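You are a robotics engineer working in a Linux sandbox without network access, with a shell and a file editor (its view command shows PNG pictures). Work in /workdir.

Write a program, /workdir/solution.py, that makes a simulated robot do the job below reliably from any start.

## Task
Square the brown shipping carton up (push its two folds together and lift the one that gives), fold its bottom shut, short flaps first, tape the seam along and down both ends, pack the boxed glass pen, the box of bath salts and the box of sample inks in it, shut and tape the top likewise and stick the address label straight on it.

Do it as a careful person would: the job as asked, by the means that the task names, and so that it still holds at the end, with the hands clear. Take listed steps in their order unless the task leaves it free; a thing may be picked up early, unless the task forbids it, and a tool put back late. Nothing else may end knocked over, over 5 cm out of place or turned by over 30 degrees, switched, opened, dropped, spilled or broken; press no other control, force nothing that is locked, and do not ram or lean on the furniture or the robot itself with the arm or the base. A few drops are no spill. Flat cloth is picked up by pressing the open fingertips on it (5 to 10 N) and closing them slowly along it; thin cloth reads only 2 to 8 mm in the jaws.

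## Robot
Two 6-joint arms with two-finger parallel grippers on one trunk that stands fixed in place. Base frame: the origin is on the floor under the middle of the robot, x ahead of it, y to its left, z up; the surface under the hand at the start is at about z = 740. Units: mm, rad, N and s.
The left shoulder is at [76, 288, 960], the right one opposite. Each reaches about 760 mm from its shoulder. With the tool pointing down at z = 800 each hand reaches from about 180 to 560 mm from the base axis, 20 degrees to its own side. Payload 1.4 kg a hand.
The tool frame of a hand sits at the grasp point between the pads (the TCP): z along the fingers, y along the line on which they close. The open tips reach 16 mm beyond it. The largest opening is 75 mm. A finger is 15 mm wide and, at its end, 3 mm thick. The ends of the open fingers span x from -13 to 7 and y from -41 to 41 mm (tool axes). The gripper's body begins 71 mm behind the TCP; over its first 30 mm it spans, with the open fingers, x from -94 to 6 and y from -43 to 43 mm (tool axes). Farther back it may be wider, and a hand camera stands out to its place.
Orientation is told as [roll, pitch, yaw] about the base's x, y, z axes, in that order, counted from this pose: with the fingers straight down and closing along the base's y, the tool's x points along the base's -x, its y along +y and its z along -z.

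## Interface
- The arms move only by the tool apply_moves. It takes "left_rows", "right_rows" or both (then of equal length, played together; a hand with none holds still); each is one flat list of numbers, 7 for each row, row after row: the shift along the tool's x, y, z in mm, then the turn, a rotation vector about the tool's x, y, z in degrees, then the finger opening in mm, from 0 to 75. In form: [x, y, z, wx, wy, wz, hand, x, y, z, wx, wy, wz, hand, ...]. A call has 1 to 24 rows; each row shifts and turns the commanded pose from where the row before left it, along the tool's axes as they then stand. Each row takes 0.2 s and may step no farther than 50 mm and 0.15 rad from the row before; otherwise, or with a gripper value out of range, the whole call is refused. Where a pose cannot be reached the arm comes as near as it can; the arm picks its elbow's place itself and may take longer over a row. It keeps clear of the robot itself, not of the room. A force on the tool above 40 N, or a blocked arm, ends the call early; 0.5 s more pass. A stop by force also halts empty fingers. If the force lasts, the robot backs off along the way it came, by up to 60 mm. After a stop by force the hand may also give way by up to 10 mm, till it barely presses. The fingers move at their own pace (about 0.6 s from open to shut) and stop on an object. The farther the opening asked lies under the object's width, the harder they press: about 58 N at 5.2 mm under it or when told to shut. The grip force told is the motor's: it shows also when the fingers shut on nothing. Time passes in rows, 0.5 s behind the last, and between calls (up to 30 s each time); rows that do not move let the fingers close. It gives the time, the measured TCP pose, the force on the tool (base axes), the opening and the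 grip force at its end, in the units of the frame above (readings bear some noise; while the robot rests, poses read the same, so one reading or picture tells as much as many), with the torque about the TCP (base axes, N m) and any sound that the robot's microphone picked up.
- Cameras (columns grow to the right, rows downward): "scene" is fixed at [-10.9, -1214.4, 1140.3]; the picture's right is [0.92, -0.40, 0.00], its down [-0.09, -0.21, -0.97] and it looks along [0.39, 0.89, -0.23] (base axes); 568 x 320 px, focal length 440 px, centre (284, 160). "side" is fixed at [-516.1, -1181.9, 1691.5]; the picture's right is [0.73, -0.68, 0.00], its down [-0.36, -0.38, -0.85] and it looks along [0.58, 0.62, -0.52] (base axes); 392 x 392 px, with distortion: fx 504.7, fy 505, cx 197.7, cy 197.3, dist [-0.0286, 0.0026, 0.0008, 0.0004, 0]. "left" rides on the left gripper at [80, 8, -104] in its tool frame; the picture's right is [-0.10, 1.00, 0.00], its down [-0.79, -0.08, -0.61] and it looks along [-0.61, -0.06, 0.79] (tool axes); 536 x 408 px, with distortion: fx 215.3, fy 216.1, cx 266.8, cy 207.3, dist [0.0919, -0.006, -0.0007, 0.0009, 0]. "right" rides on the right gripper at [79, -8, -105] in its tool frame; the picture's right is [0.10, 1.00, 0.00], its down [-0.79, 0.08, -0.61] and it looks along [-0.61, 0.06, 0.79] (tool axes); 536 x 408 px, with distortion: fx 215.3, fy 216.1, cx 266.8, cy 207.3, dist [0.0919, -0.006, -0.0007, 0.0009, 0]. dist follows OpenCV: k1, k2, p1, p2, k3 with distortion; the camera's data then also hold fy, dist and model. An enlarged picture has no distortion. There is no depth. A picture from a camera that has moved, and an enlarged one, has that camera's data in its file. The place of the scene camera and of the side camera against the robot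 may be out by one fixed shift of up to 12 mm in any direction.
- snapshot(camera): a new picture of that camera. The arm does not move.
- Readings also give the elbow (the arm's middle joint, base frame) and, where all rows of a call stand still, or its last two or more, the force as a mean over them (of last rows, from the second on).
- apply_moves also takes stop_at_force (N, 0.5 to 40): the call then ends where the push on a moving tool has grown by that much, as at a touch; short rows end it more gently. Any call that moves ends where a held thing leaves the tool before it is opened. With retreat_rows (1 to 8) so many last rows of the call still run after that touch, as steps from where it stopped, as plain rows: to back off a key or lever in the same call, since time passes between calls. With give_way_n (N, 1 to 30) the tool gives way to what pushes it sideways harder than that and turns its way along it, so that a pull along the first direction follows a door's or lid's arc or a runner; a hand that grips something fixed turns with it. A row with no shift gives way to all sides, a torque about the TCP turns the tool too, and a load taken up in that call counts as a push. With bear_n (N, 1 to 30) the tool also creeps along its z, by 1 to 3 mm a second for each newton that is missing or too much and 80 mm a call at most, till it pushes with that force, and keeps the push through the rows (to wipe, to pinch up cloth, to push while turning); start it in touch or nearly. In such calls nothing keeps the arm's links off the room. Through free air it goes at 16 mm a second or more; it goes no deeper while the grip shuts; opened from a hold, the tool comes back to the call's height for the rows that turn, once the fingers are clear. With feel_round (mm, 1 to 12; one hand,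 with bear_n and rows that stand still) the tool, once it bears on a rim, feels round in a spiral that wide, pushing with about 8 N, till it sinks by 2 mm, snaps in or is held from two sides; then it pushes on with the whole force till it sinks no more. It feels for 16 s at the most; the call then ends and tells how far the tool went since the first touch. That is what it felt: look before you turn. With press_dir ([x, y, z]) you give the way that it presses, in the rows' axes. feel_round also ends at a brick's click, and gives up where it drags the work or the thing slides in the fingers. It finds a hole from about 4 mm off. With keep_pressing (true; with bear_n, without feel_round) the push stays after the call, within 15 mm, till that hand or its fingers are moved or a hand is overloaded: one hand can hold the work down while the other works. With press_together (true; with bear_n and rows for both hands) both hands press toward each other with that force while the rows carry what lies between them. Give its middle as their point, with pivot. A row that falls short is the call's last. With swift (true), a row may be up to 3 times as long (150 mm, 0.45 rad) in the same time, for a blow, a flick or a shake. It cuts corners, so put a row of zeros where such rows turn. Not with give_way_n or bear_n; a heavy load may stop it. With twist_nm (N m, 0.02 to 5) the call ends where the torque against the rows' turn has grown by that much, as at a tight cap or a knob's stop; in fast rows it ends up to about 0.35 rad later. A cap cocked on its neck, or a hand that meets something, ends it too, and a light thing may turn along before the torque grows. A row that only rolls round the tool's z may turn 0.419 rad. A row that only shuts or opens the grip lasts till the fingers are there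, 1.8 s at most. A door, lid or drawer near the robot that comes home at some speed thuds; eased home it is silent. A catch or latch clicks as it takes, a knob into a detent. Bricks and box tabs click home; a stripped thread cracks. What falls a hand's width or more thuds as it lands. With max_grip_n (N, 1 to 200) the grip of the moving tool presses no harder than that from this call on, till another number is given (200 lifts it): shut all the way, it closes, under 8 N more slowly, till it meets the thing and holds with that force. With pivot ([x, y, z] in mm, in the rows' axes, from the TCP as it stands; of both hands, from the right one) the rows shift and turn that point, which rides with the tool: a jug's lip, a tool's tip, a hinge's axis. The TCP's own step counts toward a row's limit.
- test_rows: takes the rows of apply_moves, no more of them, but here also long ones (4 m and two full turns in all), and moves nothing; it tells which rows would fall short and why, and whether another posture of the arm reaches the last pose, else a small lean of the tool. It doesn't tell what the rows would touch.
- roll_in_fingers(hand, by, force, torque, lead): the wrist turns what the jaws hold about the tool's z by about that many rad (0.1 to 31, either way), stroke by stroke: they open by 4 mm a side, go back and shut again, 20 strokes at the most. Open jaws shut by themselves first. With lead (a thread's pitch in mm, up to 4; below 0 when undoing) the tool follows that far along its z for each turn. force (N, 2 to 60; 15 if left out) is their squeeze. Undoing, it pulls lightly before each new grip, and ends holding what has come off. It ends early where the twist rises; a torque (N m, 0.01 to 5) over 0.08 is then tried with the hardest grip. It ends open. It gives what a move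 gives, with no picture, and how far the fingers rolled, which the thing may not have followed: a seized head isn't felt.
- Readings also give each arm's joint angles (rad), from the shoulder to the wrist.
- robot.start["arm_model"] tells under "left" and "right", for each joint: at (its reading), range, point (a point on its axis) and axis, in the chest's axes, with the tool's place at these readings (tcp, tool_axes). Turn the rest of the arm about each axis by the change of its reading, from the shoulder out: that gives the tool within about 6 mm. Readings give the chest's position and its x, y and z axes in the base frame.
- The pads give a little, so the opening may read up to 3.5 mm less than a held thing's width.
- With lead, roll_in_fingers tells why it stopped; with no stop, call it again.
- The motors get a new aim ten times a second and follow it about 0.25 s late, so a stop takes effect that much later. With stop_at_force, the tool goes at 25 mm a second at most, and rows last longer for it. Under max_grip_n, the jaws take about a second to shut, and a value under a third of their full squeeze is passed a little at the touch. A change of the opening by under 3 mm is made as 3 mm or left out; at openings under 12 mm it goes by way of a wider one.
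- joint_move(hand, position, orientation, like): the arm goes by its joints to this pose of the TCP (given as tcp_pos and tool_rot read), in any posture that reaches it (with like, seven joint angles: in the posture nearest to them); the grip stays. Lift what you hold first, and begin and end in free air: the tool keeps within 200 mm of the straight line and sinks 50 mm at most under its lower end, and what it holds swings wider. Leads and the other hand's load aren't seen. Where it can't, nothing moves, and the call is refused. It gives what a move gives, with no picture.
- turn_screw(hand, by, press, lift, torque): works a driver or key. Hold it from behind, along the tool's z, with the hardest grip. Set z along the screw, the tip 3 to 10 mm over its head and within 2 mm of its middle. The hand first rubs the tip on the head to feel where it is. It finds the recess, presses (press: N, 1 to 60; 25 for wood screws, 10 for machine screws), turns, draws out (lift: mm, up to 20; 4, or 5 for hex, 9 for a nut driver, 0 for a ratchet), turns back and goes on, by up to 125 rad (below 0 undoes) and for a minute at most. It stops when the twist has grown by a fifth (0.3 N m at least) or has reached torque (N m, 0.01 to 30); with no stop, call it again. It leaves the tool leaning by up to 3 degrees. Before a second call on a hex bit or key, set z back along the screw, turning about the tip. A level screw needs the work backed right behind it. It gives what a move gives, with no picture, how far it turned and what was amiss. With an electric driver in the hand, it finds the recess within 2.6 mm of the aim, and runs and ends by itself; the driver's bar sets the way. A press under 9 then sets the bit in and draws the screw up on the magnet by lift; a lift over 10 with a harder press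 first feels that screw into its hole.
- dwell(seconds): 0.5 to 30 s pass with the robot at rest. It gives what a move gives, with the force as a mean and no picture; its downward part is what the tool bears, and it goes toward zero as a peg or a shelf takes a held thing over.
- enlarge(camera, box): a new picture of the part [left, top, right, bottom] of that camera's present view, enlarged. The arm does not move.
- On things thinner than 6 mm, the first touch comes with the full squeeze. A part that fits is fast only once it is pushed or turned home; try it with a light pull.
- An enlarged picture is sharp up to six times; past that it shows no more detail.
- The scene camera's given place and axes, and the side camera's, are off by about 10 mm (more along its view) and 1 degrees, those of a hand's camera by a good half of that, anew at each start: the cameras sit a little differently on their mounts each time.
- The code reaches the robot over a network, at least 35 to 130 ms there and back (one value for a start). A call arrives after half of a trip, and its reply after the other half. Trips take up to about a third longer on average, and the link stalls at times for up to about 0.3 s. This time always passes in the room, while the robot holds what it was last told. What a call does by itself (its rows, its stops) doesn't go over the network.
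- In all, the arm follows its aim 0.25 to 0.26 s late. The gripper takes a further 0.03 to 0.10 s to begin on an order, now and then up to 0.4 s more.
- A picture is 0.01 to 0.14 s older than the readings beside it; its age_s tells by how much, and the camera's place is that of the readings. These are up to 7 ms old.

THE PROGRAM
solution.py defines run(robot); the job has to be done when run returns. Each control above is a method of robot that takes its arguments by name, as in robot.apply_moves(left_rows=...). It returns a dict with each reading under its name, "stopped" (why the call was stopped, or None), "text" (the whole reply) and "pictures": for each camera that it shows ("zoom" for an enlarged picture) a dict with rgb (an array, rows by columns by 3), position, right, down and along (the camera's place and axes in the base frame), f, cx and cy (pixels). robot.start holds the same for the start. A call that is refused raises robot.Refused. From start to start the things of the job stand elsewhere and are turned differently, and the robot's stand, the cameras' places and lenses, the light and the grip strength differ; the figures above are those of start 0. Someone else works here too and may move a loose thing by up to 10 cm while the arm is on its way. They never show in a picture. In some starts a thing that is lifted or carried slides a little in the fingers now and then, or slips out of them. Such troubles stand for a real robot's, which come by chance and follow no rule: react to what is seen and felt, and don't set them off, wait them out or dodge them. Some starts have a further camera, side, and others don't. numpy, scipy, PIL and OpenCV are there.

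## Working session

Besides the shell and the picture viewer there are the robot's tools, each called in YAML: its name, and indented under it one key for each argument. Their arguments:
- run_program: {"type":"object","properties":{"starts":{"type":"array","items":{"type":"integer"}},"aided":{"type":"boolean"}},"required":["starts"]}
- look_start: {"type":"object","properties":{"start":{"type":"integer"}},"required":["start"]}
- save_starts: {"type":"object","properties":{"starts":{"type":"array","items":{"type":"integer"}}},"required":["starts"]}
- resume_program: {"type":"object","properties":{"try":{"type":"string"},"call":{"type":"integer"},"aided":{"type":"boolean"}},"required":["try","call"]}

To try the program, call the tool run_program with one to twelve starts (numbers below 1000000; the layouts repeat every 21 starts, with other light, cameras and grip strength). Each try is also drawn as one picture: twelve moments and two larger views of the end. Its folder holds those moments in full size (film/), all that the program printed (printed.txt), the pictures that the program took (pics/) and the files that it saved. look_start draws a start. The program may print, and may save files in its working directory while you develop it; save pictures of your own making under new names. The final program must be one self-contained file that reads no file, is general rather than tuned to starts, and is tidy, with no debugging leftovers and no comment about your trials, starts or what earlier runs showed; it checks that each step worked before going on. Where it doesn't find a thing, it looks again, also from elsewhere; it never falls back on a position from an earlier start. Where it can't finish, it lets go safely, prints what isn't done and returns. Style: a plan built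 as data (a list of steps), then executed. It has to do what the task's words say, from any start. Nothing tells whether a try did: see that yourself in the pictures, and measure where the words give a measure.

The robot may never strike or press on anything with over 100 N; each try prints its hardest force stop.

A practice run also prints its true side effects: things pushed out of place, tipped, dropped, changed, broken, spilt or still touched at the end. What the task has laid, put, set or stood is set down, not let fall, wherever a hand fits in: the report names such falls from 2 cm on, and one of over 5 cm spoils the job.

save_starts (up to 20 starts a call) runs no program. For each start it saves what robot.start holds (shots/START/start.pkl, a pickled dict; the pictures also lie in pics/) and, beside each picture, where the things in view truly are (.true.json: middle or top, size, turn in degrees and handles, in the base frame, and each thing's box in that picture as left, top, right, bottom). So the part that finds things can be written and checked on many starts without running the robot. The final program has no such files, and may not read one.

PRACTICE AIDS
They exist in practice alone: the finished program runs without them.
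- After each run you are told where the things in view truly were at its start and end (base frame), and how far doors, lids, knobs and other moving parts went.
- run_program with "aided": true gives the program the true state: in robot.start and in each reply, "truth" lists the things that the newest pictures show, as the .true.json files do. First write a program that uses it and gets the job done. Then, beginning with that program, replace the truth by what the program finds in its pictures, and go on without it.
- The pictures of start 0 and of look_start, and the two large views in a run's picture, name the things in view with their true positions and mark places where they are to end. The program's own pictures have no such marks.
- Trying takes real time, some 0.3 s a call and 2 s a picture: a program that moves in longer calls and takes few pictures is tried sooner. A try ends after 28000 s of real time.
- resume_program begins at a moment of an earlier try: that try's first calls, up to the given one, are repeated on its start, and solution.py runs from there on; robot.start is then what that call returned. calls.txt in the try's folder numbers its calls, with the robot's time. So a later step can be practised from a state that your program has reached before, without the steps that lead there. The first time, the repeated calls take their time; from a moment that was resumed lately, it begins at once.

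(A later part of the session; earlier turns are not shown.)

```bash
cd /workdir && cat src/rig.py
```

```text
# ----------------------------------------------------------------------------------------------------------------------
# Moving and looking
# ----------------------------------------------------------------------------------------------------------------------

TRUNK = [Box(pose(), [-200, -400, 740], [164, 400, 905]), Box(pose(), [-120, -55, 800], [0, 55, 1800])]
PARKED = np.array([-0.5, -0.2, 1.9, 1.2, 1.57, 0])
Way = namedtuple("Way", "poses qs picks cost")


def joint_line(a, b, step=0.04):
    return np.linspace(a, b, 2 + int(np.abs(b - a).max() / step))[1:]


def between(ours, theirs):
    """For rows of two sets of balls, how near they come to each other."""
    (a, a_radii), (b, b_radii) = ours, theirs
    squares = (a ** 2).sum(-1)[:, :, None] + (b ** 2).sum(-1)[:, None] - 2 * a @ b.transpose(0, 2, 1)
    return (np.sqrt(np.maximum(squares, 0)) - a_radii[:, None] - b_radii).min(axis=(1, 2))


class Rig:
    """Both arms, their cameras and the things that they must keep clear of."""

    def __init__(self, robot):
        self.robot = robot
        self.left, self.right = self.arms = [Arm(name, robot.start) for name in HANDS]
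        self.obstacles, self.heard = {}, ""
        self.random = np.random.default_rng(0)

    def other(self, arm):
        return self.right if arm is self.left else self.left

    def call(self, name, **arguments):
        reply = getattr(self.robot, name)(**arguments)
        self.heard += " ".join(re.findall(r"heard:.*", reply["text"]))
        if "left_tcp_pos" in reply:
            for arm in self.arms:
                arm.read(reply)
        return reply

    def look(self, arm, at=None, span=None):
        """A picture of the hand's camera, or one enlarged to so many mm around a point."""
        if at is None:
            picture = Picture(self.call("snapshot", camera=arm.name)["pictures"][arm.name])
        else:
            seen = apply(inv(arm.tool @ arm.camera), at)
            (u, v), half = arm.lens.project(seen)[0], np.clip(arm.lens.focal[0] * span / 2 / seen[2], 34, 200)
            u, v = np.clip(u, 1.3 * half, arm.lens.width - 1.3 * half), np.clip(v, half, arm.lens.height - half)
            box = [int(k) for k in (u - 1.3 * half, v - half, u + 1.3 * half, v + half)]
            picture = Picture(self.call("enlarge", camera=arm.name, box=box)["pictures"]["zoom"])
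        return self.placed(arm, picture)

    def placed(self, arm, picture):
        picture.arm, picture.bent, picture.tool = arm, arm.bent, arm.tool
        picture.frame, picture.own = picture.tool @ arm.camera, arm.own_mask(picture)
        other = self.other(arm)
        centres, radii = other.balls(other.q)
        picture.blockers = np.column_stack([centres[0], radii])
        grey = picture.find_grey()
        picture.grey = arm.grey = arm.grey if grey is None else grey
        return picture

    def play(self, paths, pushes=None, **options):
        """Moves arms through rows of joint angles, together. Tells whether they went all the way."""
        count, pushes = max(len(path) for path in paths.values()), pushes or {}
        rows, states = {arm: [] for arm in paths}, {arm: [] for arm in paths}
        for k in range(count):
            aims = {}
            for arm, path in paths.items():
                q = path[min(k, len(path) - 1)]
                arm.way = np.where(np.abs(q - arm.goal) > 1e-3, np.sign(q - arm.goal), arm.way)
                if arm in pushes:
                    arm.push = pushes[arm][min(k, len(pushes[arm]) - 1)]
                arm.goal, aims[arm] = q, arm.aim(q)
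            parts = 1 + int(max(max(np.divide(gap(arm.sent, aims[arm]), (49, 8.4))) for arm in paths))
            for arm in paths:
                start = arm.sent
                for part in range(parts):
                    aim = blend(start, aims[arm], (part + 1) / parts)
                    step, arm.sent = inv(arm.sent) @ aim, aim
                    rows[arm].append([*step[:3, 3], *np.degrees(logm(step[:3, :3])), arm.grip])
                    states[arm].append((arm.sent, arm.goal, arm.push))
        for first in range(0, len(next(iter(rows.values()))), 24):
            batch = {arm.name + "_rows": np.ravel(rows[arm][first:first + 24]).tolist() for arm in paths}
            reply = self.call("apply_moves", **batch, **options)
            short = dict(re.findall(r"(left|right) hand out of reach\D*(\d+)", reply["text"]))
            if reply["stopped"] or short:
                for arm in paths:
                    if reply["stopped"] or arm.name in short:
                        arm.resume()
                    else:
                        arm.sent, arm.goal, arm.push = states[arm][first + min(map(int, short.values())) - 1]
                return False
        return True

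    def align(self, arm):
        """In free air, makes sure that the robot's commanded pose is the one that the arm's model holds."""
        arm.relax()
        arm.goal = arm.q
        arm.sent = arm.aim(arm.goal)
        angles = Rotation.from_matrix(arm.sent[:3, :3] @ DOWN.T).as_euler("xyz")
        self.call("joint_move", hand=arm.name, position=arm.sent[:3, 3].tolist(), orientation=angles.tolist())

    def settle(self, *arms, within=2.0, at=TIP, rounds=3):
        """Corrects the aims until the tools have come to where they are wanted. Tells whether nothing is in their way."""
        def miss(arm):
            return max(np.linalg.norm(apply(arm.tool, at) - apply(arm.target, at)), gap(arm.tool, arm.target)[1] / 0.7)

        for _ in range(rounds):
            before = {arm: (miss(arm), arm.lead) for arm in arms if miss(arm) > within}
            if not before:
                break
            for arm in before:
                error = arm.goal - arm.q
                error[np.abs(error) < 1e-3] = 0
                arm.lead = np.clip(arm.lead + 0.9 * error, -0.35, 0.35)
                arm.way = np.where(error != 0, np.sign(error), arm.way)
            self.play({arm: [arm.goal] for arm in before})
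            if any(miss(arm) > max(5, 0.7 * was) for arm, (was, _) in before.items()):
                for arm, (_, lead) in before.items():
                    arm.lead = lead
                return False
        return True

    def fingers(self, openings, **options):
        for arm, opening in openings.items():
            arm.grip = float(opening)
        return self.play({arm: [arm.goal] * 4 for arm in openings}, **options)

    def straight(self, goals, thrusts=None, step=25.0, degrees=6.0, rows=1, at=TIP, **options):
        """Moves tools together along straight lines, each to a pose or through a list of poses.

        Thrusts are the forces with which the point "at" of a tool shall push when it gets to these poses."""
        point = {arm: pose(at[arm] if isinstance(at, dict) else at) for arm in goals}
        keys = {arm: np.array([arm.target, *np.reshape(poses, (-1, 4, 4))]) @ point[arm] for arm, poses in goals.items()}
        count = len(next(iter(keys.values()))) - 1
        marks = [k + (part + 1) / parts for k in range(count)
                 for parts in [max(rows, *(len(line(poses[k:k + 2], step, degrees)) for poses in keys.values()))]
                 for part in range(parts)]
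        paths, pushes = {}, {}
        for arm, poses in keys.items():
            legs = [int(np.ceil(mark)) - 1 for mark in marks]
            paths[arm] = arm.follow([blend(poses[k], poses[k + 1], mark - k) for k, mark in zip(legs, marks)] @ inv(point[arm]))
            if paths[arm] is None:
                raise Trouble(f"the {arm.name} arm cannot follow its way")
            forces = np.vstack([arm.thrust, np.broadcast_to((thrusts or {}).get(arm, np.zeros(3)), (count, 3))])
            pushes[arm] = [arm.bend_for(q, forces[k] + (mark - k) * (forces[k + 1] - forces[k]), point[arm][:3, 3])
                           for q, k, mark in zip(paths[arm], legs, marks)]
            arm.thrust = forces[-1]
        return self.play(paths, pushes, **options)

    def clearance(self, arm, qs, ignore=(), grip=None, other=None, touched=(), thrust=None):
        """For rows of joint angles, how near the arm and its load come to anything.

        The other arm counts where it stands, or at the given angles; ignore names obstacles, "table" or "arm".
        The touched boxes count as well, but not for the fingertips, which push with the given thrust."""
        centres, radii = arm.balls(qs, grip)
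        room = np.full(len(centres), 200.0)
        if "table" not in ignore:
            room = np.minimum(room, (centres[..., 2] - radii - TABLE).min(axis=1))
        for box in TRUNK:
            room = np.minimum(room, (box.distance(centres[:, 4:]) - radii[4:]).min(axis=1))
        shoulder = np.linalg.norm(centres[:, 15:, None] - centres[:, None, :4], axis=-1) - radii[15:, None] - radii[:4]
        room = np.minimum(room, shoulder.min(axis=(1, 2)) - 10)
        for name, boxes in self.obstacles.items():
            if name not in ignore:
                for box in boxes:
                    room = np.minimum(room, (box.distance(centres) - radii).min(axis=1))
        for box in touched:
            apart = box.distance(centres[:, :-8]) - radii[:-8]
            room = np.minimum(room, (apart + np.where(radii[:-8] < 8.5, 8, 0)).min(axis=1))
        if "arm" not in ignore:
            partner = self.other(arm)
            room = np.minimum(room, between((centres, radii), partner.balls(partner.goal if other is None else other)) - 8)
            theirs = partner.commanded_balls(partner.goal + partner.push if other is None else other)
            for aims in [qs] if thrust is None else [qs, qs + arm.bend_for(qs, thrust)]:
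                room = np.minimum(room, between(arm.commanded_balls(aims, grip), theirs))
        return room

    def plan(self, arm, layers, costs=0.0, links=None, touched=None, others=None, room=5.0, **scene):
        """Finds the best row of poses, one out of each layer, or None.

        Links tell which choice may follow which; else any that differs little may. For each layer, touched gives
        boxes that only the fingertips may come near, and others the other arm's angles."""
        layers = np.asarray(layers)
        qs, slack = (a.reshape(layers.shape[:2] + a.shape[1:]) for a in arm.chain.inverse(layers))
        price = np.where(slack > 0, costs + 60 * np.maximum(0.3 - slack, 0) ** 2, np.inf)
        alive, totals, parents = [], None, []
        for k in range(len(layers)):
            here = np.flatnonzero(np.isfinite(price[k]))
            if k and len(here):
                steps = np.abs(qs[k, here, None] - qs[k - 1, alive[-1]])
                allowed = steps.max(axis=2) < 0.9
                if links is not None:
                    allowed &= links[np.ix_(here, alive[-1])]
                ways = np.where(allowed, totals + 6 * (steps ** 2).sum(axis=2), np.inf)
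                here, ways = here[allowed.any(axis=1)], ways[allowed.any(axis=1)]
            if not len(here):
                return None
            free = self.clearance(arm, qs[k, here], other=None if others is None else others[k],
                                  touched=touched[k] if touched else (), **scene)
            good = free >= room
            if not good.any():
                return None
            totals = price[k, here[good]] + 0.01 * np.maximum(25 - free[good], 0) ** 2
            if k:
                totals += ways[good].min(axis=1)
                parents.append(ways[good].argmin(axis=1))
            alive.append(here[good])
        picks = [np.argmin(totals)]
        for parent in parents[::-1]:
            picks.insert(0, parent[picks[0]])
        picks = [options[pick] for options, pick in zip(alive, picks)]
        rows = np.arange(len(layers))
        return Way(layers[rows, picks], qs[rows, picks], picks, totals.min())

    def choose(self, arm, ways, costs=0.0, **options):
        """The best of several rows of poses, or None."""
        return self.plan(arm, np.swapaxes(ways, 0, 1), np.divide(costs, len(ways[0])), np.eye(len(ways), dtype=bool), **options)

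    def plan_both(self, wishes):
        """Ways for both arms that keep clear of each other, or None. The wishes are the arguments of plan."""
        best = None
        for first, second in (self.arms, self.arms[::-1]):
            one = self.plan(first, **{**wishes[first], "ignore": (*wishes[first].get("ignore", ()), "arm")})
            if one is None:
                return None
            opening, first.grip = first.grip, wishes[first].get("grip", first.grip)
            two = self.plan(second, **wishes[second], others=one.qs)
            first.grip = opening
            if two is not None and (best is None or one.cost + two.cost < sum(way.cost for way in best.values())):
                best = {first: one, second: two}
        return best

    def route(self, arm, goal, ignore=(), margin=22.0):
        """A way through free air from where the arm stands to these joint angles, or None."""
        start = arm.goal
        ends = np.array([start, goal])
        near_ends = np.minimum(self.clearance(arm, ends, ignore) - 2, margin)
        weight = np.array([1.0, 1, 0.8, 0.5, 0.4, 0.25])

        def free(a, b):
            qs = joint_line(a, b)
            away = np.abs((qs[:, None] - ends) * weight).sum(axis=2)
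            return (self.clearance(arm, qs, ignore) >= np.minimum(margin, (near_ends + 40 * away).min(axis=1))).all()

        def grow(tree, towards, reach):
            nodes, parents = tree
            k = np.argmin((((np.array(nodes) - towards) * weight) ** 2).sum(axis=1))
            distance = np.linalg.norm((towards - nodes[k]) * weight)
            new = nodes[k] + (towards - nodes[k]) * min(1, reach / max(distance, 1e-9))
            if not free(nodes[k], new):
                return None
            nodes.append(new)
            parents.append(k)
            return new

        def branch(tree):
            k, nodes = len(tree[0]) - 1, []
            while k >= 0:
                nodes.append(tree[0][k])
                k = tree[1][k]
            return nodes

        way = [start, goal] if free(start, goal) else None
        trees = [([start], [-1]), ([goal], [-1])]
        for n in range(1500):
            if way:
                break
            towards = blend_angles(start, goal, self.random.random()) + self.random.normal(0, 0.25 + n / 1200, 6) / np.sqrt(weight)
            new = grow(trees[n % 2], np.clip(towards, arm.chain.low, arm.chain.high), self.random.uniform(0.08, 0.5))
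            if new is not None and grow(trees[1 - n % 2], new, 9) is not None:
                way = branch(trees[0])[::-1] + branch(trees[1])[1:]
        if not way:
            return None
        if len(way) > 2:
            way = [start] + [q for a, b in zip(way, way[1:]) for q in joint_line(a, b, 0.2)]
            for _ in range(40):
                i, j = np.sort(self.random.integers(0, len(way), 2))
                if j > i + 1 and free(way[i], way[j]):
                    way = way[:i + 1] + list(joint_line(way[i], way[j], 0.2)) + way[j + 1:]
        return np.array([q for a, b in zip(way, way[1:]) for q in joint_line(a, b, 0.02)])

    def travel(self, arm, goal, ignore=(), pace=1.0):
        """Takes the arm through free air to a pose or to joint angles."""
        if np.ndim(goal) == 2:
            (goal,), (slack,) = arm.chain.inverse(goal)
            if slack < -0.03:
                raise Trouble(f"a pose is out of the {arm.name} arm's reach")
        for _ in range(3):
            way = self.route(arm, goal, ignore)
            if way is None:
                break
            tools = arm.chain.motions(np.vstack([arm.goal, way]))[:, 5] @ arm.chain.tool
            lengths = [max(np.divide(gap(a, b), (38, 6.8))) for a, b in zip(tools, tools[1:])]
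            lengths = np.maximum(lengths, np.abs(np.diff(np.vstack([arm.goal, way]), axis=0)).max(axis=1) / 0.16) / pace
            marks = np.r_[0, np.cumsum(lengths)]
            stops = np.linspace(0, marks[-1], 2 + int(marks[-1]))[1:]
            rows = np.column_stack([np.interp(stops, marks, column) for column in np.vstack([arm.goal, way]).T])
            arm.relax()
            if self.play({arm: rows}):
                return
        raise Trouble(f"the {arm.name} arm finds no free way")

    def park(self, arm):
        """Takes an arm out of the way."""
        self.travel(arm, PARKED)


def blend_angles(a, b, s):
    return a + s * (b - a)
```

```bash
cd /workdir && cat src/handling.py src/things.py
```

```text
# ----------------------------------------------------------------------------------------------------------------------
# Handling the carton with the fingertips
# ----------------------------------------------------------------------------------------------------------------------


def downward_turns(count=90, rolls=16):
    """Orientations of a tool, spread evenly from straight down to a little above level."""
    k = np.arange(count) + 0.5
    heights, bearings = -1 + 1.15 * k / count, k * np.pi * (3 - np.sqrt(5))
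    ways = np.column_stack([np.sqrt(1 - heights ** 2) * np.cos(bearings), np.sqrt(1 - heights ** 2) * np.sin(bearings), heights])
    return np.array([axes(way, Z) @ rot(Z, roll) for way in ways for roll in np.arange(rolls) * 360 / rolls])


ANY_TURN = downward_turns()
TABLE_TOP = Box(pose(), [0, -2000, 0], [2000, 2000, TABLE])


def touching(point, normal, turns):
    """For each orientation, the tool's pose with which the fingertips touch a surface at this point."""
    depth = (-(normal @ turns) @ TIP_CORNERS.T).max(axis=-1)
    return poses_of(point + depth[..., None] * normal - turns @ TIP, turns)


def fingertip_layers(points, normals, lean, flat_side=0.35, weight=1.0):
    """The poses with which closed fingertips may touch each of these points, leaning by so much at most, and their costs."""
    leans, grippy = np.degrees(np.arccos(-normals @ ANY_TURN[:, :, 2].T)), -normals @ ANY_TURN[:, :, 0].T < flat_side
    return dict(layers=[touching(point, normal, ANY_TURN) for point, normal in zip(points, normals)],
                costs=np.where(grippy & (leans < lean), weight * (leans / 60) ** 2, np.inf))


def paired_turns(rolls, leans):
    """Orientations with which both open fingertips touch a face that looks along y, and which may follow which."""
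    turns = np.array([rot(Y, roll) @ axes(-Y, X) @ rot(Y, lean) for roll in rolls for lean in leans])
    roll, lean = np.divmod(np.arange(len(turns)), len(leans))
    return turns, (roll[:, None] == roll) & (np.abs(lean[:, None] - lean) <= 2), np.tile(leans, len(rolls))


Carry = namedtuple("Carry", "ways grips pushes end")
Fold = namedtuple("Fold", "ways angles radius creases")
Touch = namedtuple("Touch", "tip tilt force", defaults=[0 * Z])
Hold = namedtuple("Hold", "corner left right")
Phase = namedtuple("Phase", "holds settle wait", defaults=[False, 0])


def at_folds(corner, share=1.0, left_off=(0, 0, 0), right_off=(0, 0, 0)):
    """The left fingertips on the table at the left fold, and the right ones pushing the right fold toward them."""
    sine, cosine, beyond = np.sin(np.radians(corner)), np.cos(np.radians(corner)), max(corner - 90, 0)
    fold = np.array([LENGTH / 2 + WIDTH * cosine + BOARD * sine + 5 - beyond / 15, 0, WIDTH * sine - 3.2 + beyond / 10])
    force = share * np.interp(corner, [5, 8, 12, 20, 30, 45, 60, 90], [24, 22, 19, 14, 10, 7, 5, 4])
    push, down = force * unit(fold + LENGTH / 2 * X), (2 + 0.15 * force) * (not np.any(left_off))
    return Hold(corner, Touch(np.add([-117, 0, 1], left_off), np.interp(corner, [60, 100], [45, 57]), push * [1, 1, 0] - down * Z),
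                Touch(fold + right_off, np.interp(corner, [0, 30, 80, 110], [0, -10, -10, 8]), -push))


def on_top(corner, along=0.0, down=0.0, above=0.0, left_off=(0, 0, 0)):
    """The right fingertips on the upper wall of the lying carton, and the left ones at its left fold or beside it."""
    top = rot(Y, -corner) @ X * WIDTH + [20, 0, 2 * BOARD + above]
    return Hold(corner, at_folds(max(corner, 100), 0.3, left_off).left, Touch(top, -12, np.array([-along, 0, -down])))


ASIDE = (-115, 0, 170)
RAISING = [Phase([at_folds(2, 0, (-18, 0, 40), (15, 0, 48)), at_folds(2, 0, (-7, 0, 0.5), (10, 0, 0))], settle=True),
           Phase([at_folds(2, 0)] + [at_folds(corner) for corner in (2, 5, 8, 13)]),
           Phase([at_folds(corner) for corner in (19, 24, 30, 42, 54)]),
           Phase([at_folds(corner) for corner in (66, 78, 90, 100, 108, 116)], wait=12),
           Phase([at_folds(104, 0), at_folds(90, 0), at_folds(76, 0), at_folds(62, 0, right_off=(10, 0, 0)),
                  at_folds(62, 0, right_off=(15, 0, 50))])]


def overbending(corner, wait=15):
    """The phases that take the walls from their resting angle to their stop, from where they spring back square."""
    return [Phase([on_top(corner, above=25)], settle=True),
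            Phase([on_top(corner), on_top(corner, 1, 3), on_top((corner + 90) / 2, 1.5, 3.5), on_top(90, 2, 4),
                   on_top(100, 1.5, 5), on_top(110, 1, 6)]),
            Phase([on_top(110, 1, 6, left_off=off) for off in ((-18, 0, 14), (-50, 0, 70), ASIDE)]),
            Phase([on_top(angle, 0, 6, left_off=ASIDE) for angle in (120, 128, 136)], wait=wait),
            Phase([on_top(angle, 0, down, left_off=ASIDE) for angle, down in ((125, 4), (114, 3), (102, 2), (90, 1))]
                  + [on_top(90, above=30, left_off=ASIDE)])]


class Handling:
    """What the two hands do with the carton."""

    def __init__(self, rig):
        self.rig, self.carton = rig, None

    def place_carton(self, carton):
        self.carton = carton
        self.rig.obstacles["carton"] = list(carton.panels().values())

    def go_to(self, ways, grips=None):
        """Takes the hands through free air to where their ways begin."""
        rig = self.rig
        rig.fingers(grips or dict.fromkeys(ways, 0))
        for arm, way in ways.items():
            rig.travel(arm, way.qs[0])
        rig.settle(*ways, within=1.2)

    def plan_touches(self, tracks, stages, away=(20, 20), **limits):
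        """Ways for the closed fingertips along rows of points and normals, from and to a little off the surface."""
        wishes, touched = {}, [[TABLE_TOP, *stage.panels().values()] for stage in stages[:1] + stages + stages[-1:]]
        for arm, track in tracks.items():
            points, normals = np.array([track[0], *track, track[-1]]).swapaxes(0, 1)
            points[[0, -1]] += np.c_[list(away)] * normals[[0, -1]]
            wishes[arm] = dict(**fingertip_layers(points, normals, **limits), grip=0, ignore=("carton", "table"), room=4, touched=touched)
        return self.rig.plan_both(wishes)

    def slide(self, site, goal):
        """Drags the flat carton from one site to another under two fingertips."""
        rig, sites = self.rig, [site] + line([site, goal], 40, 8)
        spots = {rig.left: [-40, 0, 9.0], rig.right: [190, 0, 12.5]}
        ways = self.plan_touches({arm: [(apply(s, spot), Z) for s in sites] for arm, spot in spots.items()},
                                 [lying_carton(s, 2) for s in sites], lean=30)
        if not ways:
            raise Trouble("the hands cannot slide the carton")
        self.go_to(ways)
        rig.straight({arm: way.poses[[1, 1]] for arm, way in ways.items()}, {arm: [0 * Z, -5 * Z] for arm in ways}, rows=3)
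        drag = {arm: 1.7 * unit(apply(goal, spot) - apply(site, spot) + 1e-6) - 5 * Z for arm, spot in spots.items()}
        rig.straight({arm: way.poses[2:-1] for arm, way in ways.items()}, drag, step=10)
        rig.straight({arm: way.poses[-2:] for arm, way in ways.items()}, rows=3)
        self.place_carton(lying_carton(goal, 2))

    def plan_bending(self, site, phases):
        """Ways for both hands' closed fingertips through the holds of these phases, or None."""
        def hand(grip, pitch):
            turned = site[:3, :3] @ rot(X, pitch) @ axes(rot(Y, -grip.tilt) @ -Z, -Y)
            return pose(apply(site, grip.tip) - turned @ TIP, turned)
        holds, pitches = [hold for phase in phases for hold in phase.holds], np.arange(-24, 49, 12)
        touched = [[TABLE_TOP, *lying_carton(site, hold.corner).panels().values()] for hold in holds]
        return self.rig.plan_both({
            arm: dict(layers=[[hand(getattr(hold, arm.name), pitch) for pitch in pitches] for hold in holds], costs=(pitches / 40) ** 2,
                      links=np.abs(pitches[:, None] - pitches) <= 12, grip=0, ignore=("carton", "table"), touched=touched, room=2)
            for arm in self.rig.arms})

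    def bend(self, site, phases, ways):
        """Takes the fingertips through the phases, and checks that the carton has kept up with them."""
        rig, first = self.rig, 0
        self.go_to(ways)
        for phase in phases:
            part, first = slice(first, first + len(phase.holds)), first + len(phase.holds)
            thrusts = {arm: [site[:3, :3] @ getattr(hold, arm.name).force for hold in phase.holds] for arm in ways}
            rig.straight({arm: way.poses[part] for arm, way in ways.items()}, thrusts, rows=4)
            self.note(phase.holds[-1].corner)
            if phase.settle:
                rig.settle(rig.right, within=0.6)
            if max(gap(arm.tool, arm.target)[0] for arm in ways) > 28:
                raise Trouble("the fingertips have slipped off the carton")
            if phase.wait:
                rig.call("dwell", seconds=phase.wait)

    def plan_tumble(self, carton, goal):
        """How the hands lift the carton between its short walls, turn it about its long axis and set it down, or None.

        The left hand's open fingertips turn it; it pivots on the closed fingertips of the right."""
        rig = self.rig
        frames = [carton.copy(frame).rested().frame for frame in line([carton.frame, goal], 70, 15)]
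        frames = [carton.frame] * 2 + [shifted(frame, 20 * Z) for frame in [carton.frame] + frames] + frames[-1:] * 2
        stages = [carton.copy(frame) for frame in frames]
        faces = {arm: np.array([stage.wall(carton.short_wall(arm.side)) for stage in stages]) @ pose(Y * BOARD / 2) for arm in rig.arms}
        for face in faces.values():
            face[[0, -1]] = face[[0, -1]] @ pose(22 * Y)
        turns, links, leans = paired_turns(np.add.outer([90, 270], np.arange(-45, 46, 15)).ravel(), np.arange(-21, 29, 7))
        scene = dict(ignore=("carton",), touched=[list(stage.panels().values()) for stage in stages])
        ways = rig.plan_both({
            rig.left: dict(layers=faces[rig.left][:, None] @ touching(0 * Y, Y, turns), costs=(leans / 25) ** 2, links=links, grip=75, **scene),
            rig.right: dict(**fingertip_layers(faces[rig.right][:, :3, 3], faces[rig.right][:, :3, 1], 38), grip=0, **scene)})
        return ways and Carry(ways, {rig.left: 75, rig.right: 0}, {arm: -face[:, :3, 1] for arm, face in faces.items()}, stages[-1])

    def plan_swivel(self, carton, goal):
        """How two fingertips at opposite corners of its short walls turn the standing carton on the table, or None."""
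        goal = shifted(goal, Z * (carton.frame[2, 3] - goal[2, 3]))
        sense = np.sign(np.cross(carton.frame[:3, 0], goal[:3, 0])[2])
        stages = [carton.copy(frame) for frame in [carton.frame] + line([carton.frame, goal], 40, 12)]
        faces = {arm: [stage.wall(carton.short_wall(arm.side)) @ pose(Y * BOARD / 2) for stage in stages] for arm in self.rig.arms}
        tracks = {arm: [(face[:3, 3] + 55 * sense * np.cross(Z, face[:3, 1]) + 15 * Z, face[:3, 1]) for face in row] for arm, row in faces.items()}
        ways = self.plan_touches(tracks, stages, lean=70, flat_side=1, weight=2)
        return ways and Carry(ways, dict.fromkeys(ways, 0), None, stages[-1])

    def swivel(self, plan):
        rig, ways = self.rig, plan.ways
        self.go_to(ways)
        rig.straight({arm: way.poses[1:-1] for arm, way in ways.items()}, step=6, degrees=3)
        rig.settle(*ways)
        self.note("swivelled")
        rig.straight({arm: way.poses[-1] for arm, way in ways.items()}, step=10)
        self.place_carton(plan.end)

    def carry(self, plan, force=7.0):
        rig, (ways, grips, pushes, end) = self.rig, plan
        self.go_to(ways, grips)
        rig.straight({arm: shifted(way.poses[1], 2 * pushes[arm][1]) for arm, way in ways.items()}, rows=5)
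        rig.straight({arm: way.poses[1] for arm, way in ways.items()}, {arm: force * pushes[arm][1] for arm in ways}, rows=4)
        self.note("clamped")
        rig.straight({arm: way.poses[2:-1] for arm, way in ways.items()}, {arm: force * pushes[arm][2:-1] for arm in ways}, step=12, degrees=3)
        self.note("carried")
        rig.straight({arm: way.poses[-2:] for arm, way in ways.items()}, rows=4)
        self.place_carton(end)

    def plan_folding(self, strokes, angles, radius):
        """Ways for the closed fingertips to fold flaps through these angles, or None.

        Strokes give for each hand a flap and the place along its crease."""
        stages = [self.carton.copy() for _ in angles]
        for stage, angle in zip(stages, angles):
            stage.flaps.update({flap: angle for flap, _ in strokes.values()})
        tracks = {arm: [(apply(stage.flap(*flap), [place, BOARD / 2, radius(angle)]), stage.flap(*flap)[:3, 1]) for stage, angle in zip(stages, angles)]
                  for arm, (flap, place) in strokes.items()}
        ways = self.plan_touches(tracks, stages, away=(14, 0), lean=80, flat_side=1, weight=4)
        return ways and Fold(ways, angles, radius, {arm: self.carton.flap(*flap, 0) for arm, (flap, _) in strokes.items()})

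    def push_flaps(self, plan, angle, thrusts):
        """Takes the fingertips to where the flaps have this angle. The thrusts are given in the flaps' frames."""
        place = np.interp(angle, plan.angles, np.arange(len(plan.angles)))
        k = min(int(place), len(plan.angles) - 2)
        turns = {arm: crease[:3, :3] @ rot(X, angle) for arm, crease in plan.creases.items()}
        self.rig.straight({arm: blend(way.poses[k + 1], way.poses[k + 2], place - k) for arm, way in plan.ways.items()},
                          {arm: turns[arm] @ thrusts[arm] for arm in turns}, rows=2)
        return turns

    def fold(self, plan, moment, hold=4):
        """Folds two flaps toward each other step by step, holds them for their creases to set, and lets them spring back."""
        self.go_to(plan.ways)
        first, last = plan.angles[[0, -1]]
        extras = {arm: np.zeros(3) for arm in plan.ways}
        self.push_flaps(plan, first, extras)
        for angle in [*np.linspace(first, last, int((last - first) / 7))[1:], *[last] * hold]:
            for _ in range(4):
                thrusts = {arm: extra - Y * moment(angle) / plan.radius(angle) for arm, extra in extras.items()}
                turns = self.push_flaps(plan, angle, thrusts)
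                lags = {arm: arm.lag() for arm in extras}
                extras = {arm: np.clip(extras[arm] + 0.6 * lags[arm][1] @ turns[arm], -9, 9) for arm in extras}
                worst = max(np.linalg.norm(error) for error, _ in lags.values())
                if worst < (4 if angle == last else 7):
                    break
            if worst > 14:
                break
            if angle == last:
                self.rig.call("dwell", seconds=2)
        for back, share in zip(np.linspace(angle, max(0.6 * angle - 6, first), 5)[1:], (0.6, 0.3, 0.1, 0)):
            self.push_flaps(plan, back, {arm: share * thrust for arm, thrust in thrusts.items()})
        self.rig.straight({arm: shifted(arm.target, 22 * unit(Z + (crease[:3, :3] @ rot(X, back))[:, 1])) for arm, crease in plan.creases.items()})
        return worst < 14
# ----------------------------------------------------------------------------------------------------------------------
# Loose things, and how they are taken and set down
# ----------------------------------------------------------------------------------------------------------------------


class Thing:
    """A loose thing. Its frame lies in its middle, with x along it and z up as it lies on the table."""

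    def __init__(self, name, parts, weight, width, squeeze):
        self.name, self.parts, self.weight, self.width, self.squeeze = name, np.array(parts, float), weight, width, squeeze
        self.size = self.parts[:, 1].max(axis=0) - self.parts[:, 0].min(axis=0)
        self.frame = self.grasp = None

    def boxes(self, frame):
        return [Box(frame, low, high) for low, high in self.parts]

    def balls(self):
        return np.vstack([box.balls(24) for box in self.boxes(np.eye(4))])

    def lying(self, x, y, yaw):
        return flat(x, y, yaw, TABLE + self.size[2] / 2)


def boxed(name, size, weight):
    return Thing(name, [[np.multiply(size, -0.5), np.multiply(size, 0.5)]], weight, size[1], 15)


class Gun(Thing):
    """The tape gun as it lies on its side: x points to its nose, y to its roll."""

    def __init__(self):
        parts = [[[-153, -29, -16], [-15, -5, 16]], [[-12, -42, -29], [90, 58, 29]], [[90, -60, -29], [152, -18, 29]]]
        super().__init__("tape gun", parts, 5.6, 22, 200)

    def balls(self):
        roll = [[39 + 33 * np.cos(a), 8 + 33 * np.sin(a), z, 22] for a in np.arange(8) * np.pi / 4 for z in (-10, 10)]
        nose = [[x, y, z, 15] for x, y in ((140, -48), (115, -28), (130, -25)) for z in (-16, 16)]
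        return np.array(roll + nose + [[x, -17, 0, 17] for x in range(-138, -10, 20)], float)


def gun_grasp(toward_nose, lean):
    """A grasp of the gun's handle from above, with the hand's camera toward its nose or away from it."""
    if toward_nose:
        return pose([-34, -17, -8], rot(Y, lean) @ axes(-Z, X))
    return pose([-42, -17, -7], rot(Y, -lean) @ DOWN)


class Carrying:
    """Takes things and sets them down."""

    def __init__(self, rig):
        self.rig = rig

    def place(self, thing, frame):
        thing.frame = frame
        self.rig.obstacles[thing.name] = thing.boxes(frame)

    def opening(self, thing):
        return min(75.0, thing.width + 34)

    def rate(self, arm, thing, frames, grasps, lift=60.0):
        """For each frame of the thing and each grasp, how awkward it is to take it there or to set it down."""
        tools = (np.reshape(frames, (-1, 1, 4, 4)) @ np.reshape(grasps, (-1, 4, 4)))
        costs = np.zeros(tools.shape[:2])
        for height in (0, lift):
            qs, slack = arm.chain.inverse(pose(height * Z) @ tools)
            free = np.full(len(qs), -1.0)
            if (slack > 0).any():
                free[slack > 0] = self.rig.clearance(arm, qs[slack > 0], (thing.name, "table", "arm"), self.opening(thing))
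            costs += np.where(free > 4, 60 * np.maximum(0.3 - slack, 0) ** 2 + 0.01 * np.maximum(25 - free, 0) ** 2, np.inf).reshape(costs.shape)
        return costs

    def plan_move(self, arm, thing, grasps, grasp_costs, spots, spot_costs):
        """The best grasp with which to take the thing to one of these spots, and that spot."""
        here = self.rate(arm, thing, thing.frame, grasps)[0] + grasp_costs
        usable = np.argsort(here)[:min(np.isfinite(here).sum(), 16)]
        balls, spots = thing.balls(), np.array(spots)
        centres = balls[:, :3] @ spots[:, :3, :3].transpose(0, 2, 1) + spots[:, None, :3, 3]
        others = [box for name, boxes in self.rig.obstacles.items() if name != thing.name for box in boxes] + TRUNK
        room = np.min([(box.distance(centres) - balls[:, 3]).min(axis=1) for box in others], axis=0)
        spot_costs = np.where(room > 15, spot_costs + 0.005 * np.maximum(45 - room, 0) ** 2, np.inf)
        free = np.argsort(spot_costs)[:min(np.isfinite(spot_costs).sum(), 150)]
        if len(usable) and len(free):
            costs = self.rate(arm, thing, spots[free], np.array(grasps)[usable]) + here[usable] + spot_costs[free, None]
            spot, grasp = np.unravel_index(costs.argmin(), costs.shape)
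            if np.isfinite(costs.min()):
                return grasps[usable[grasp]], spots[free[spot]]
        raise Trouble(f"the {arm.name} hand cannot move the {thing.name}")

    def hover(self, arm, thing, grasp, lift=60.0):
        self.rig.fingers({arm: self.opening(thing)})
        self.rig.travel(arm, shifted(thing.frame @ grasp, lift * Z))
        self.rig.settle(arm)

    def take(self, arm, thing, grasp, lift=60.0):
        rig, at = self.rig, thing.frame @ grasp
        rig.straight({arm: shifted(at, 12 * Z)}, step=15)
        rig.settle(arm)
        rig.straight({arm: at}, rows=2)
        rig.settle(arm, within=1.5)
        rig.fingers({arm: 0}, max_grip_n=thing.squeeze)
        rig.fingers({arm: 0})
        if abs(arm.width + 1 - thing.width) > 5:
            rig.fingers({arm: self.opening(thing)})
            rig.straight({arm: shifted(at, lift * Z)})
            return False
        self.hold(arm, thing, inv(thing.frame) @ arm.tool)
        rig.straight({arm: shifted(at, lift * Z)}, step=12)
        return abs(arm.width + 1 - thing.width) < 5

    def hold(self, arm, thing, grasp):
        thing.grasp = grasp
        self.rig.obstacles.pop(thing.name, None)
        arm.carry(moved(inv(grasp), thing.balls()), thing.weight, inv(grasp)[:3, 3])

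    def set_down(self, arm, thing, frame, lift=60.0):
        rig, at = self.rig, frame @ thing.grasp
        rig.travel(arm, shifted(at, lift * Z))
        rig.straight({arm: shifted(at, 8 * Z)}, step=15)
        rig.settle(arm)
        rig.straight({arm: at}, {arm: -(thing.weight + 1) * Z}, rows=4, at=arm.middle)
        arm.carry()
        arm.relax()
        rig.fingers({arm: self.opening(thing)}, max_grip_n=200)
        rig.straight({arm: shifted(at, lift * Z)}, step=15)
        self.place(thing, frame)
```

```bash
cd /workdir && cat src/taping.py src/packing.py
```

```text
# ----------------------------------------------------------------------------------------------------------------------
# Taping a seam
# ----------------------------------------------------------------------------------------------------------------------

ROLLER, ROLLER_RADIUS = np.array([142, -49.5, 0]), 12.0
WALL_REACH, TAIL = LENGTH / 2 + BOARD + ROLLER_RADIUS, 44.0
Strip = namedtuple("Strip", "seam hold brace slopes cost")


def seam_of(carton):
    """The frame in the middle of the carton's upper face, with x along the seam to the robot's right."""
    along_it = carton.frame[:3, 0] * -np.sign(carton.frame[1, 0])
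    return pose(carton.frame[:3, 3] + Z * (HEIGHT + BOARD) / 2, axes(Z, along_it * [1, 1, 0]))


def gun_at(seam, along_it, above, slope):
    """The gun's frame with its roller's axle at a place by the seam and its handle raised by a slope in degrees."""
    turned = seam[:3, :3] @ axes(-Y, X) @ rot(Z, -slope)
    return pose(apply(seam, [along_it, 0, above]) - turned @ ROLLER, turned)


def blade_reach(slope):
    """Where along the seam the roller is when the gun leans on the left wall with its blade."""
    return -LENGTH / 2 - BOARD - max(ROLLER_RADIUS, 25.5 * np.sin(np.radians(slope)) - 10 * np.cos(np.radians(slope)))


STATIONS = [(WALL_REACH + 30, -TAIL), (WALL_REACH, -TAIL), (WALL_REACH, 0), (100, 12), (50, 12),
            (0, 12), (-50, 12), (-100, 12), (-WALL_REACH, 0), (-WALL_REACH, -TAIL), (blade_reach(50), -TAIL)]


class Taping:
    """The right hand draws the gun up the right wall, along the seam and down the left wall; the left holds the carton."""

    def __init__(self, rig, hands):
        self.rig, self.hands = rig, hands

    def plan(self, shut, grasp):
        """How to tape this carton with the gun in this grasp, or None."""
        rig, seam = self.rig, seam_of(shut)
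        scene = dict(ignore=("carton", "table"), touched=[list(shut.panels().values())] * 5)
        slopes = np.arange(0, 91, 10)
        layers = [[gun_at(seam, *station, slope) @ grasp for slope in slopes] for station in STATIONS]
        costs, best = np.zeros((len(STATIONS), len(slopes))), None
        costs[:3, :-1] = costs[3, :-3] = costs[10, slopes != 50] = np.inf
        for finish in slopes[2:5]:
            costs[7:10] = np.where(slopes == finish, 0, np.inf)
            gun = rig.plan(rig.right, layers, costs, np.abs(slopes[:, None] - slopes) <= 30, ignore=("carton", "arm"), grip=22)
            if gun is None:
                continue
            for spot in ([-40, 0, 0], [-50, 30, 0], [-50, 62, 0]):
                points = apply(seam, spot) + np.outer([25, 0, 0, 0, 0], Z)
                brace = rig.plan(rig.left, **fingertip_layers(points, np.tile(Z, (5, 1)), 52, flat_side=1), **scene,
                                 links=np.eye(len(ANY_TURN), dtype=bool), others=gun.qs[[7, 7, 8, 9, 10]], grip=0, thrust=-15 * Z)
                if brace and (best is None or gun.cost + brace.cost + spot[1] / 10 < best[0]):
                    best = gun.cost + brace.cost + spot[1] / 10, gun, brace
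        if best is None:
            return None
        cost, gun, brace = best
        turns, links, leans = paired_turns([0, 180], np.arange(-56, 57, 8))
        faces = np.array([seam @ pose([-55, 0, above], axes(-Y, X)) for above in (60, 30, 0, 0)])
        hold = rig.plan(rig.left, faces[:, None] @ touching(0 * Y, Y, turns), ((np.abs(leans) - 40) / 25) ** 2, links, **scene,
                        others=gun.qs[[0, 0, 2, 4]], grip=75, thrust=-15 * Z)
        return hold and Strip(seam, hold, brace, slopes[gun.picks], cost + hold.cost)

    def roll(self, seam, grasp, keys, **options):
        """Takes the roller through places, each with the gun's slope and its push along the seam and upward.

        Gives where the roller has got to, by the seam."""
        arm, at = self.rig.right, apply(inv(grasp), ROLLER)
        self.rig.straight({arm: [gun_at(seam, *key[:3]) @ grasp for key in keys]},
                          {arm: [seam[:3, :3] @ [key[3], 0, key[4]] for key in keys]}, at=at, **{"step": 8, **options})
        self.note(seam, grasp, keys[-1])
        return apply(inv(seam) @ arm.tool, at)

    def stick(self, roll, along_it, above, slope):
        """Presses the roller on a wall until tape is heard to come off the roll. Gives the push that it took."""
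        for push in -np.sign(along_it) * np.array([5, 6.5, 8]):
            self.rig.heard = ""
            roll([(along_it, above, slope, push, 0), (along_it, above - 8 * np.sign(push), slope, push, 0)], rows=4)
            if "rip" in self.rig.heard:
                return push
        raise Trouble("the tape does not stick")

    def tape(self, strip, shut, grasp):
        rig, (seam, hold, brace, slopes, _) = self.rig, strip
        left, right, lengthwise = rig.left, rig.right, seam[:3, 0]
        roll = partial(self.roll, seam, grasp)
        self.hands.go_to({left: hold}, {left: 75})
        rig.straight({left: [hold.poses[1], blend(hold.poses[1], hold.poses[2], 0.5), hold.poses[2]]}, {left: np.outer([-2, -8, -14], Z)}, rows=4)
        self.hands.place_carton(shut)
        rig.fingers({left: 44})

        rig.travel(right, gun_at(seam, *STATIONS[0], 90) @ grasp)
        roll([(WALL_REACH + 8, -TAIL - 8, 90, 0, 0)])
        rig.settle(right, at=apply(inv(grasp), ROLLER))
        rig.straight({left: hold.poses[2]}, {left: -15 * Z + 2.5 * lengthwise}, rows=2)
        roll([(WALL_REACH, -TAIL - 8, 90, 0, 0)], rows=3)
        push = self.stick(roll, WALL_REACH, -TAIL - 8, 90)
        roll([(WALL_REACH, -10, 90, push, 0)], step=5)
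        for above in (-4, 0, 4, 8, 12):
            if roll([(WALL_REACH, above, 90, push, 0)], rows=2)[0] < WALL_REACH - 11:
                break
        on_top = [(*station, slope, 0, -6) for station, slope in zip(STATIONS[3:8], slopes[3:8])]
        roll(on_top[:2], rows=4)
        rig.straight({left: hold.poses[[2, 0]]}, rows=3)
        rig.park(left)
        roll(on_top[2:])

        slope = slopes[9]
        self.hands.go_to({left: brace})
        rig.straight({left: brace.poses[[1, 1]]}, {left: [0 * Z, -15 * Z - 2 * lengthwise]}, rows=4)
        self.check("braced")
        for along_it in (-110, -116, -121, -126, -131, -136):
            if roll([(along_it, 12, slope, 0, -4.5)], rows=2)[2] < 2:
                break
        push = self.stick(roll, -WALL_REACH, -8, slope)
        roll([(-WALL_REACH, -TAIL - 4, slope, push, 0)], step=5)
        rig.heard = ""
        for slope in (46, 52, 58):
            roll([(blade_reach(slope), -TAIL - 4, slope, 3, 0)], degrees=3)
            if "snap" in rig.heard:
                break
        roll([(blade_reach(slope) - 8, -TAIL - 4, slope, 0, 0)], rows=3)
        rig.straight({left: brace.poses[[1, 0]]}, rows=3)
        rig.park(left)
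        for off in (40, 80, 130):
            if "snap" not in rig.heard:
                roll([(-WALL_REACH - off, -TAIL - 4, 72, 0, 0)], degrees=4)
        rig.straight({right: shifted(right.target, 70 * Z - 25 * lengthwise)})
# ----------------------------------------------------------------------------------------------------------------------
# Packing
# ----------------------------------------------------------------------------------------------------------------------

Seat = namedtuple("Seat", "across above turned lean off_centre")
SEATS = {"pen": Seat(48, 0, 0, 20, -4), "bath salts": Seat(-15, 0, 0, 0, -4), "inks": Seat(-15, 40, 90, 0, 13)}
Descent = namedtuple("Descent", "way end")


def floor_of(carton):
    """The frame on the upright carton's floor, with x along it to the robot's right."""
    return seam_of(carton) @ pose(-Z * (HEIGHT - BOARD))


def box_grasp(thing, flipped=False, lean=0.0, off_centre=0.0, roll=0.0):
    """A grasp across a box from above, with the hand's camera toward its x or, flipped, away from it."""
    turned = rot(Z, 180 * flipped)
    return pose(turned @ [off_centre, 0, thing.size[2] / 2 - 5 - abs(lean) / 6], turned @ rot(X, roll) @ rot(Y, lean) @ axes(-Z, X))


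def plan_descent(rig, arm, thing, carton):
    """How the hand takes what it holds down between the open flaps to its seat, or None.

    A leaning box is set on its near edge, and settles when it is let go."""
    seat, floor, best = SEATS[thing.name], floor_of(carton), None
    walls = [box for name, box in carton.panels().items() if name[-1] != BOTTOM]
    places, leans = np.mgrid[-45:46:7.5, -10:36:5].reshape(2, -1)
    heights = np.linspace(235, seat.above + 110, 5)
    for flip in (0, 180):
        end = pose([0, seat.across, seat.above + thing.size[2] / 2], rot(Z, seat.turned + flip))
        leaning = turn([0, seat.across - thing.size[1] / 2, seat.above], X, seat.lean) @ end @ thing.grasp
        layers = [poses_of(np.column_stack([np.full(len(places), leaning[0, 3]), places, np.full(len(places), height)]),
                           spun(X, np.radians(leans - seat.lean)) @ leaning[:3, :3]) for height in heights]
        layers += [np.tile(shifted(leaning, above * (Z - Y * np.tan(np.radians(seat.lean)))), (len(places), 1, 1)) for above in (44, 0)]
        way = rig.plan(arm, floor @ np.array(layers), touched=[walls] * len(layers), ignore=("carton", "table", *SEATS),
                       grip=thing.width + 6, room=-6)
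        if way and (best is None or way.cost < best.way.cost):
            best = Descent(way, floor @ end)
    return best


def pack(rig, arm, thing, descent):
    poses = descent.way.poses
    rig.travel(arm, descent.way.qs[0])
    rig.settle(arm)
    rig.straight({arm: [*poses[1:-1], blend(poses[-2], poses[-1], 0.8)]}, step=12, degrees=3)
    rig.settle(arm)
    rig.straight({arm: poses[-1]}, {arm: -(thing.weight + 0.5) * Z}, rows=3, at=arm.middle)
    arm.carry()
    arm.relax()
    rig.fingers({arm: thing.width + 10})
    rig.straight({arm: poses[-2::-1]}, step=15, degrees=4)
    thing.frame = descent.end
```

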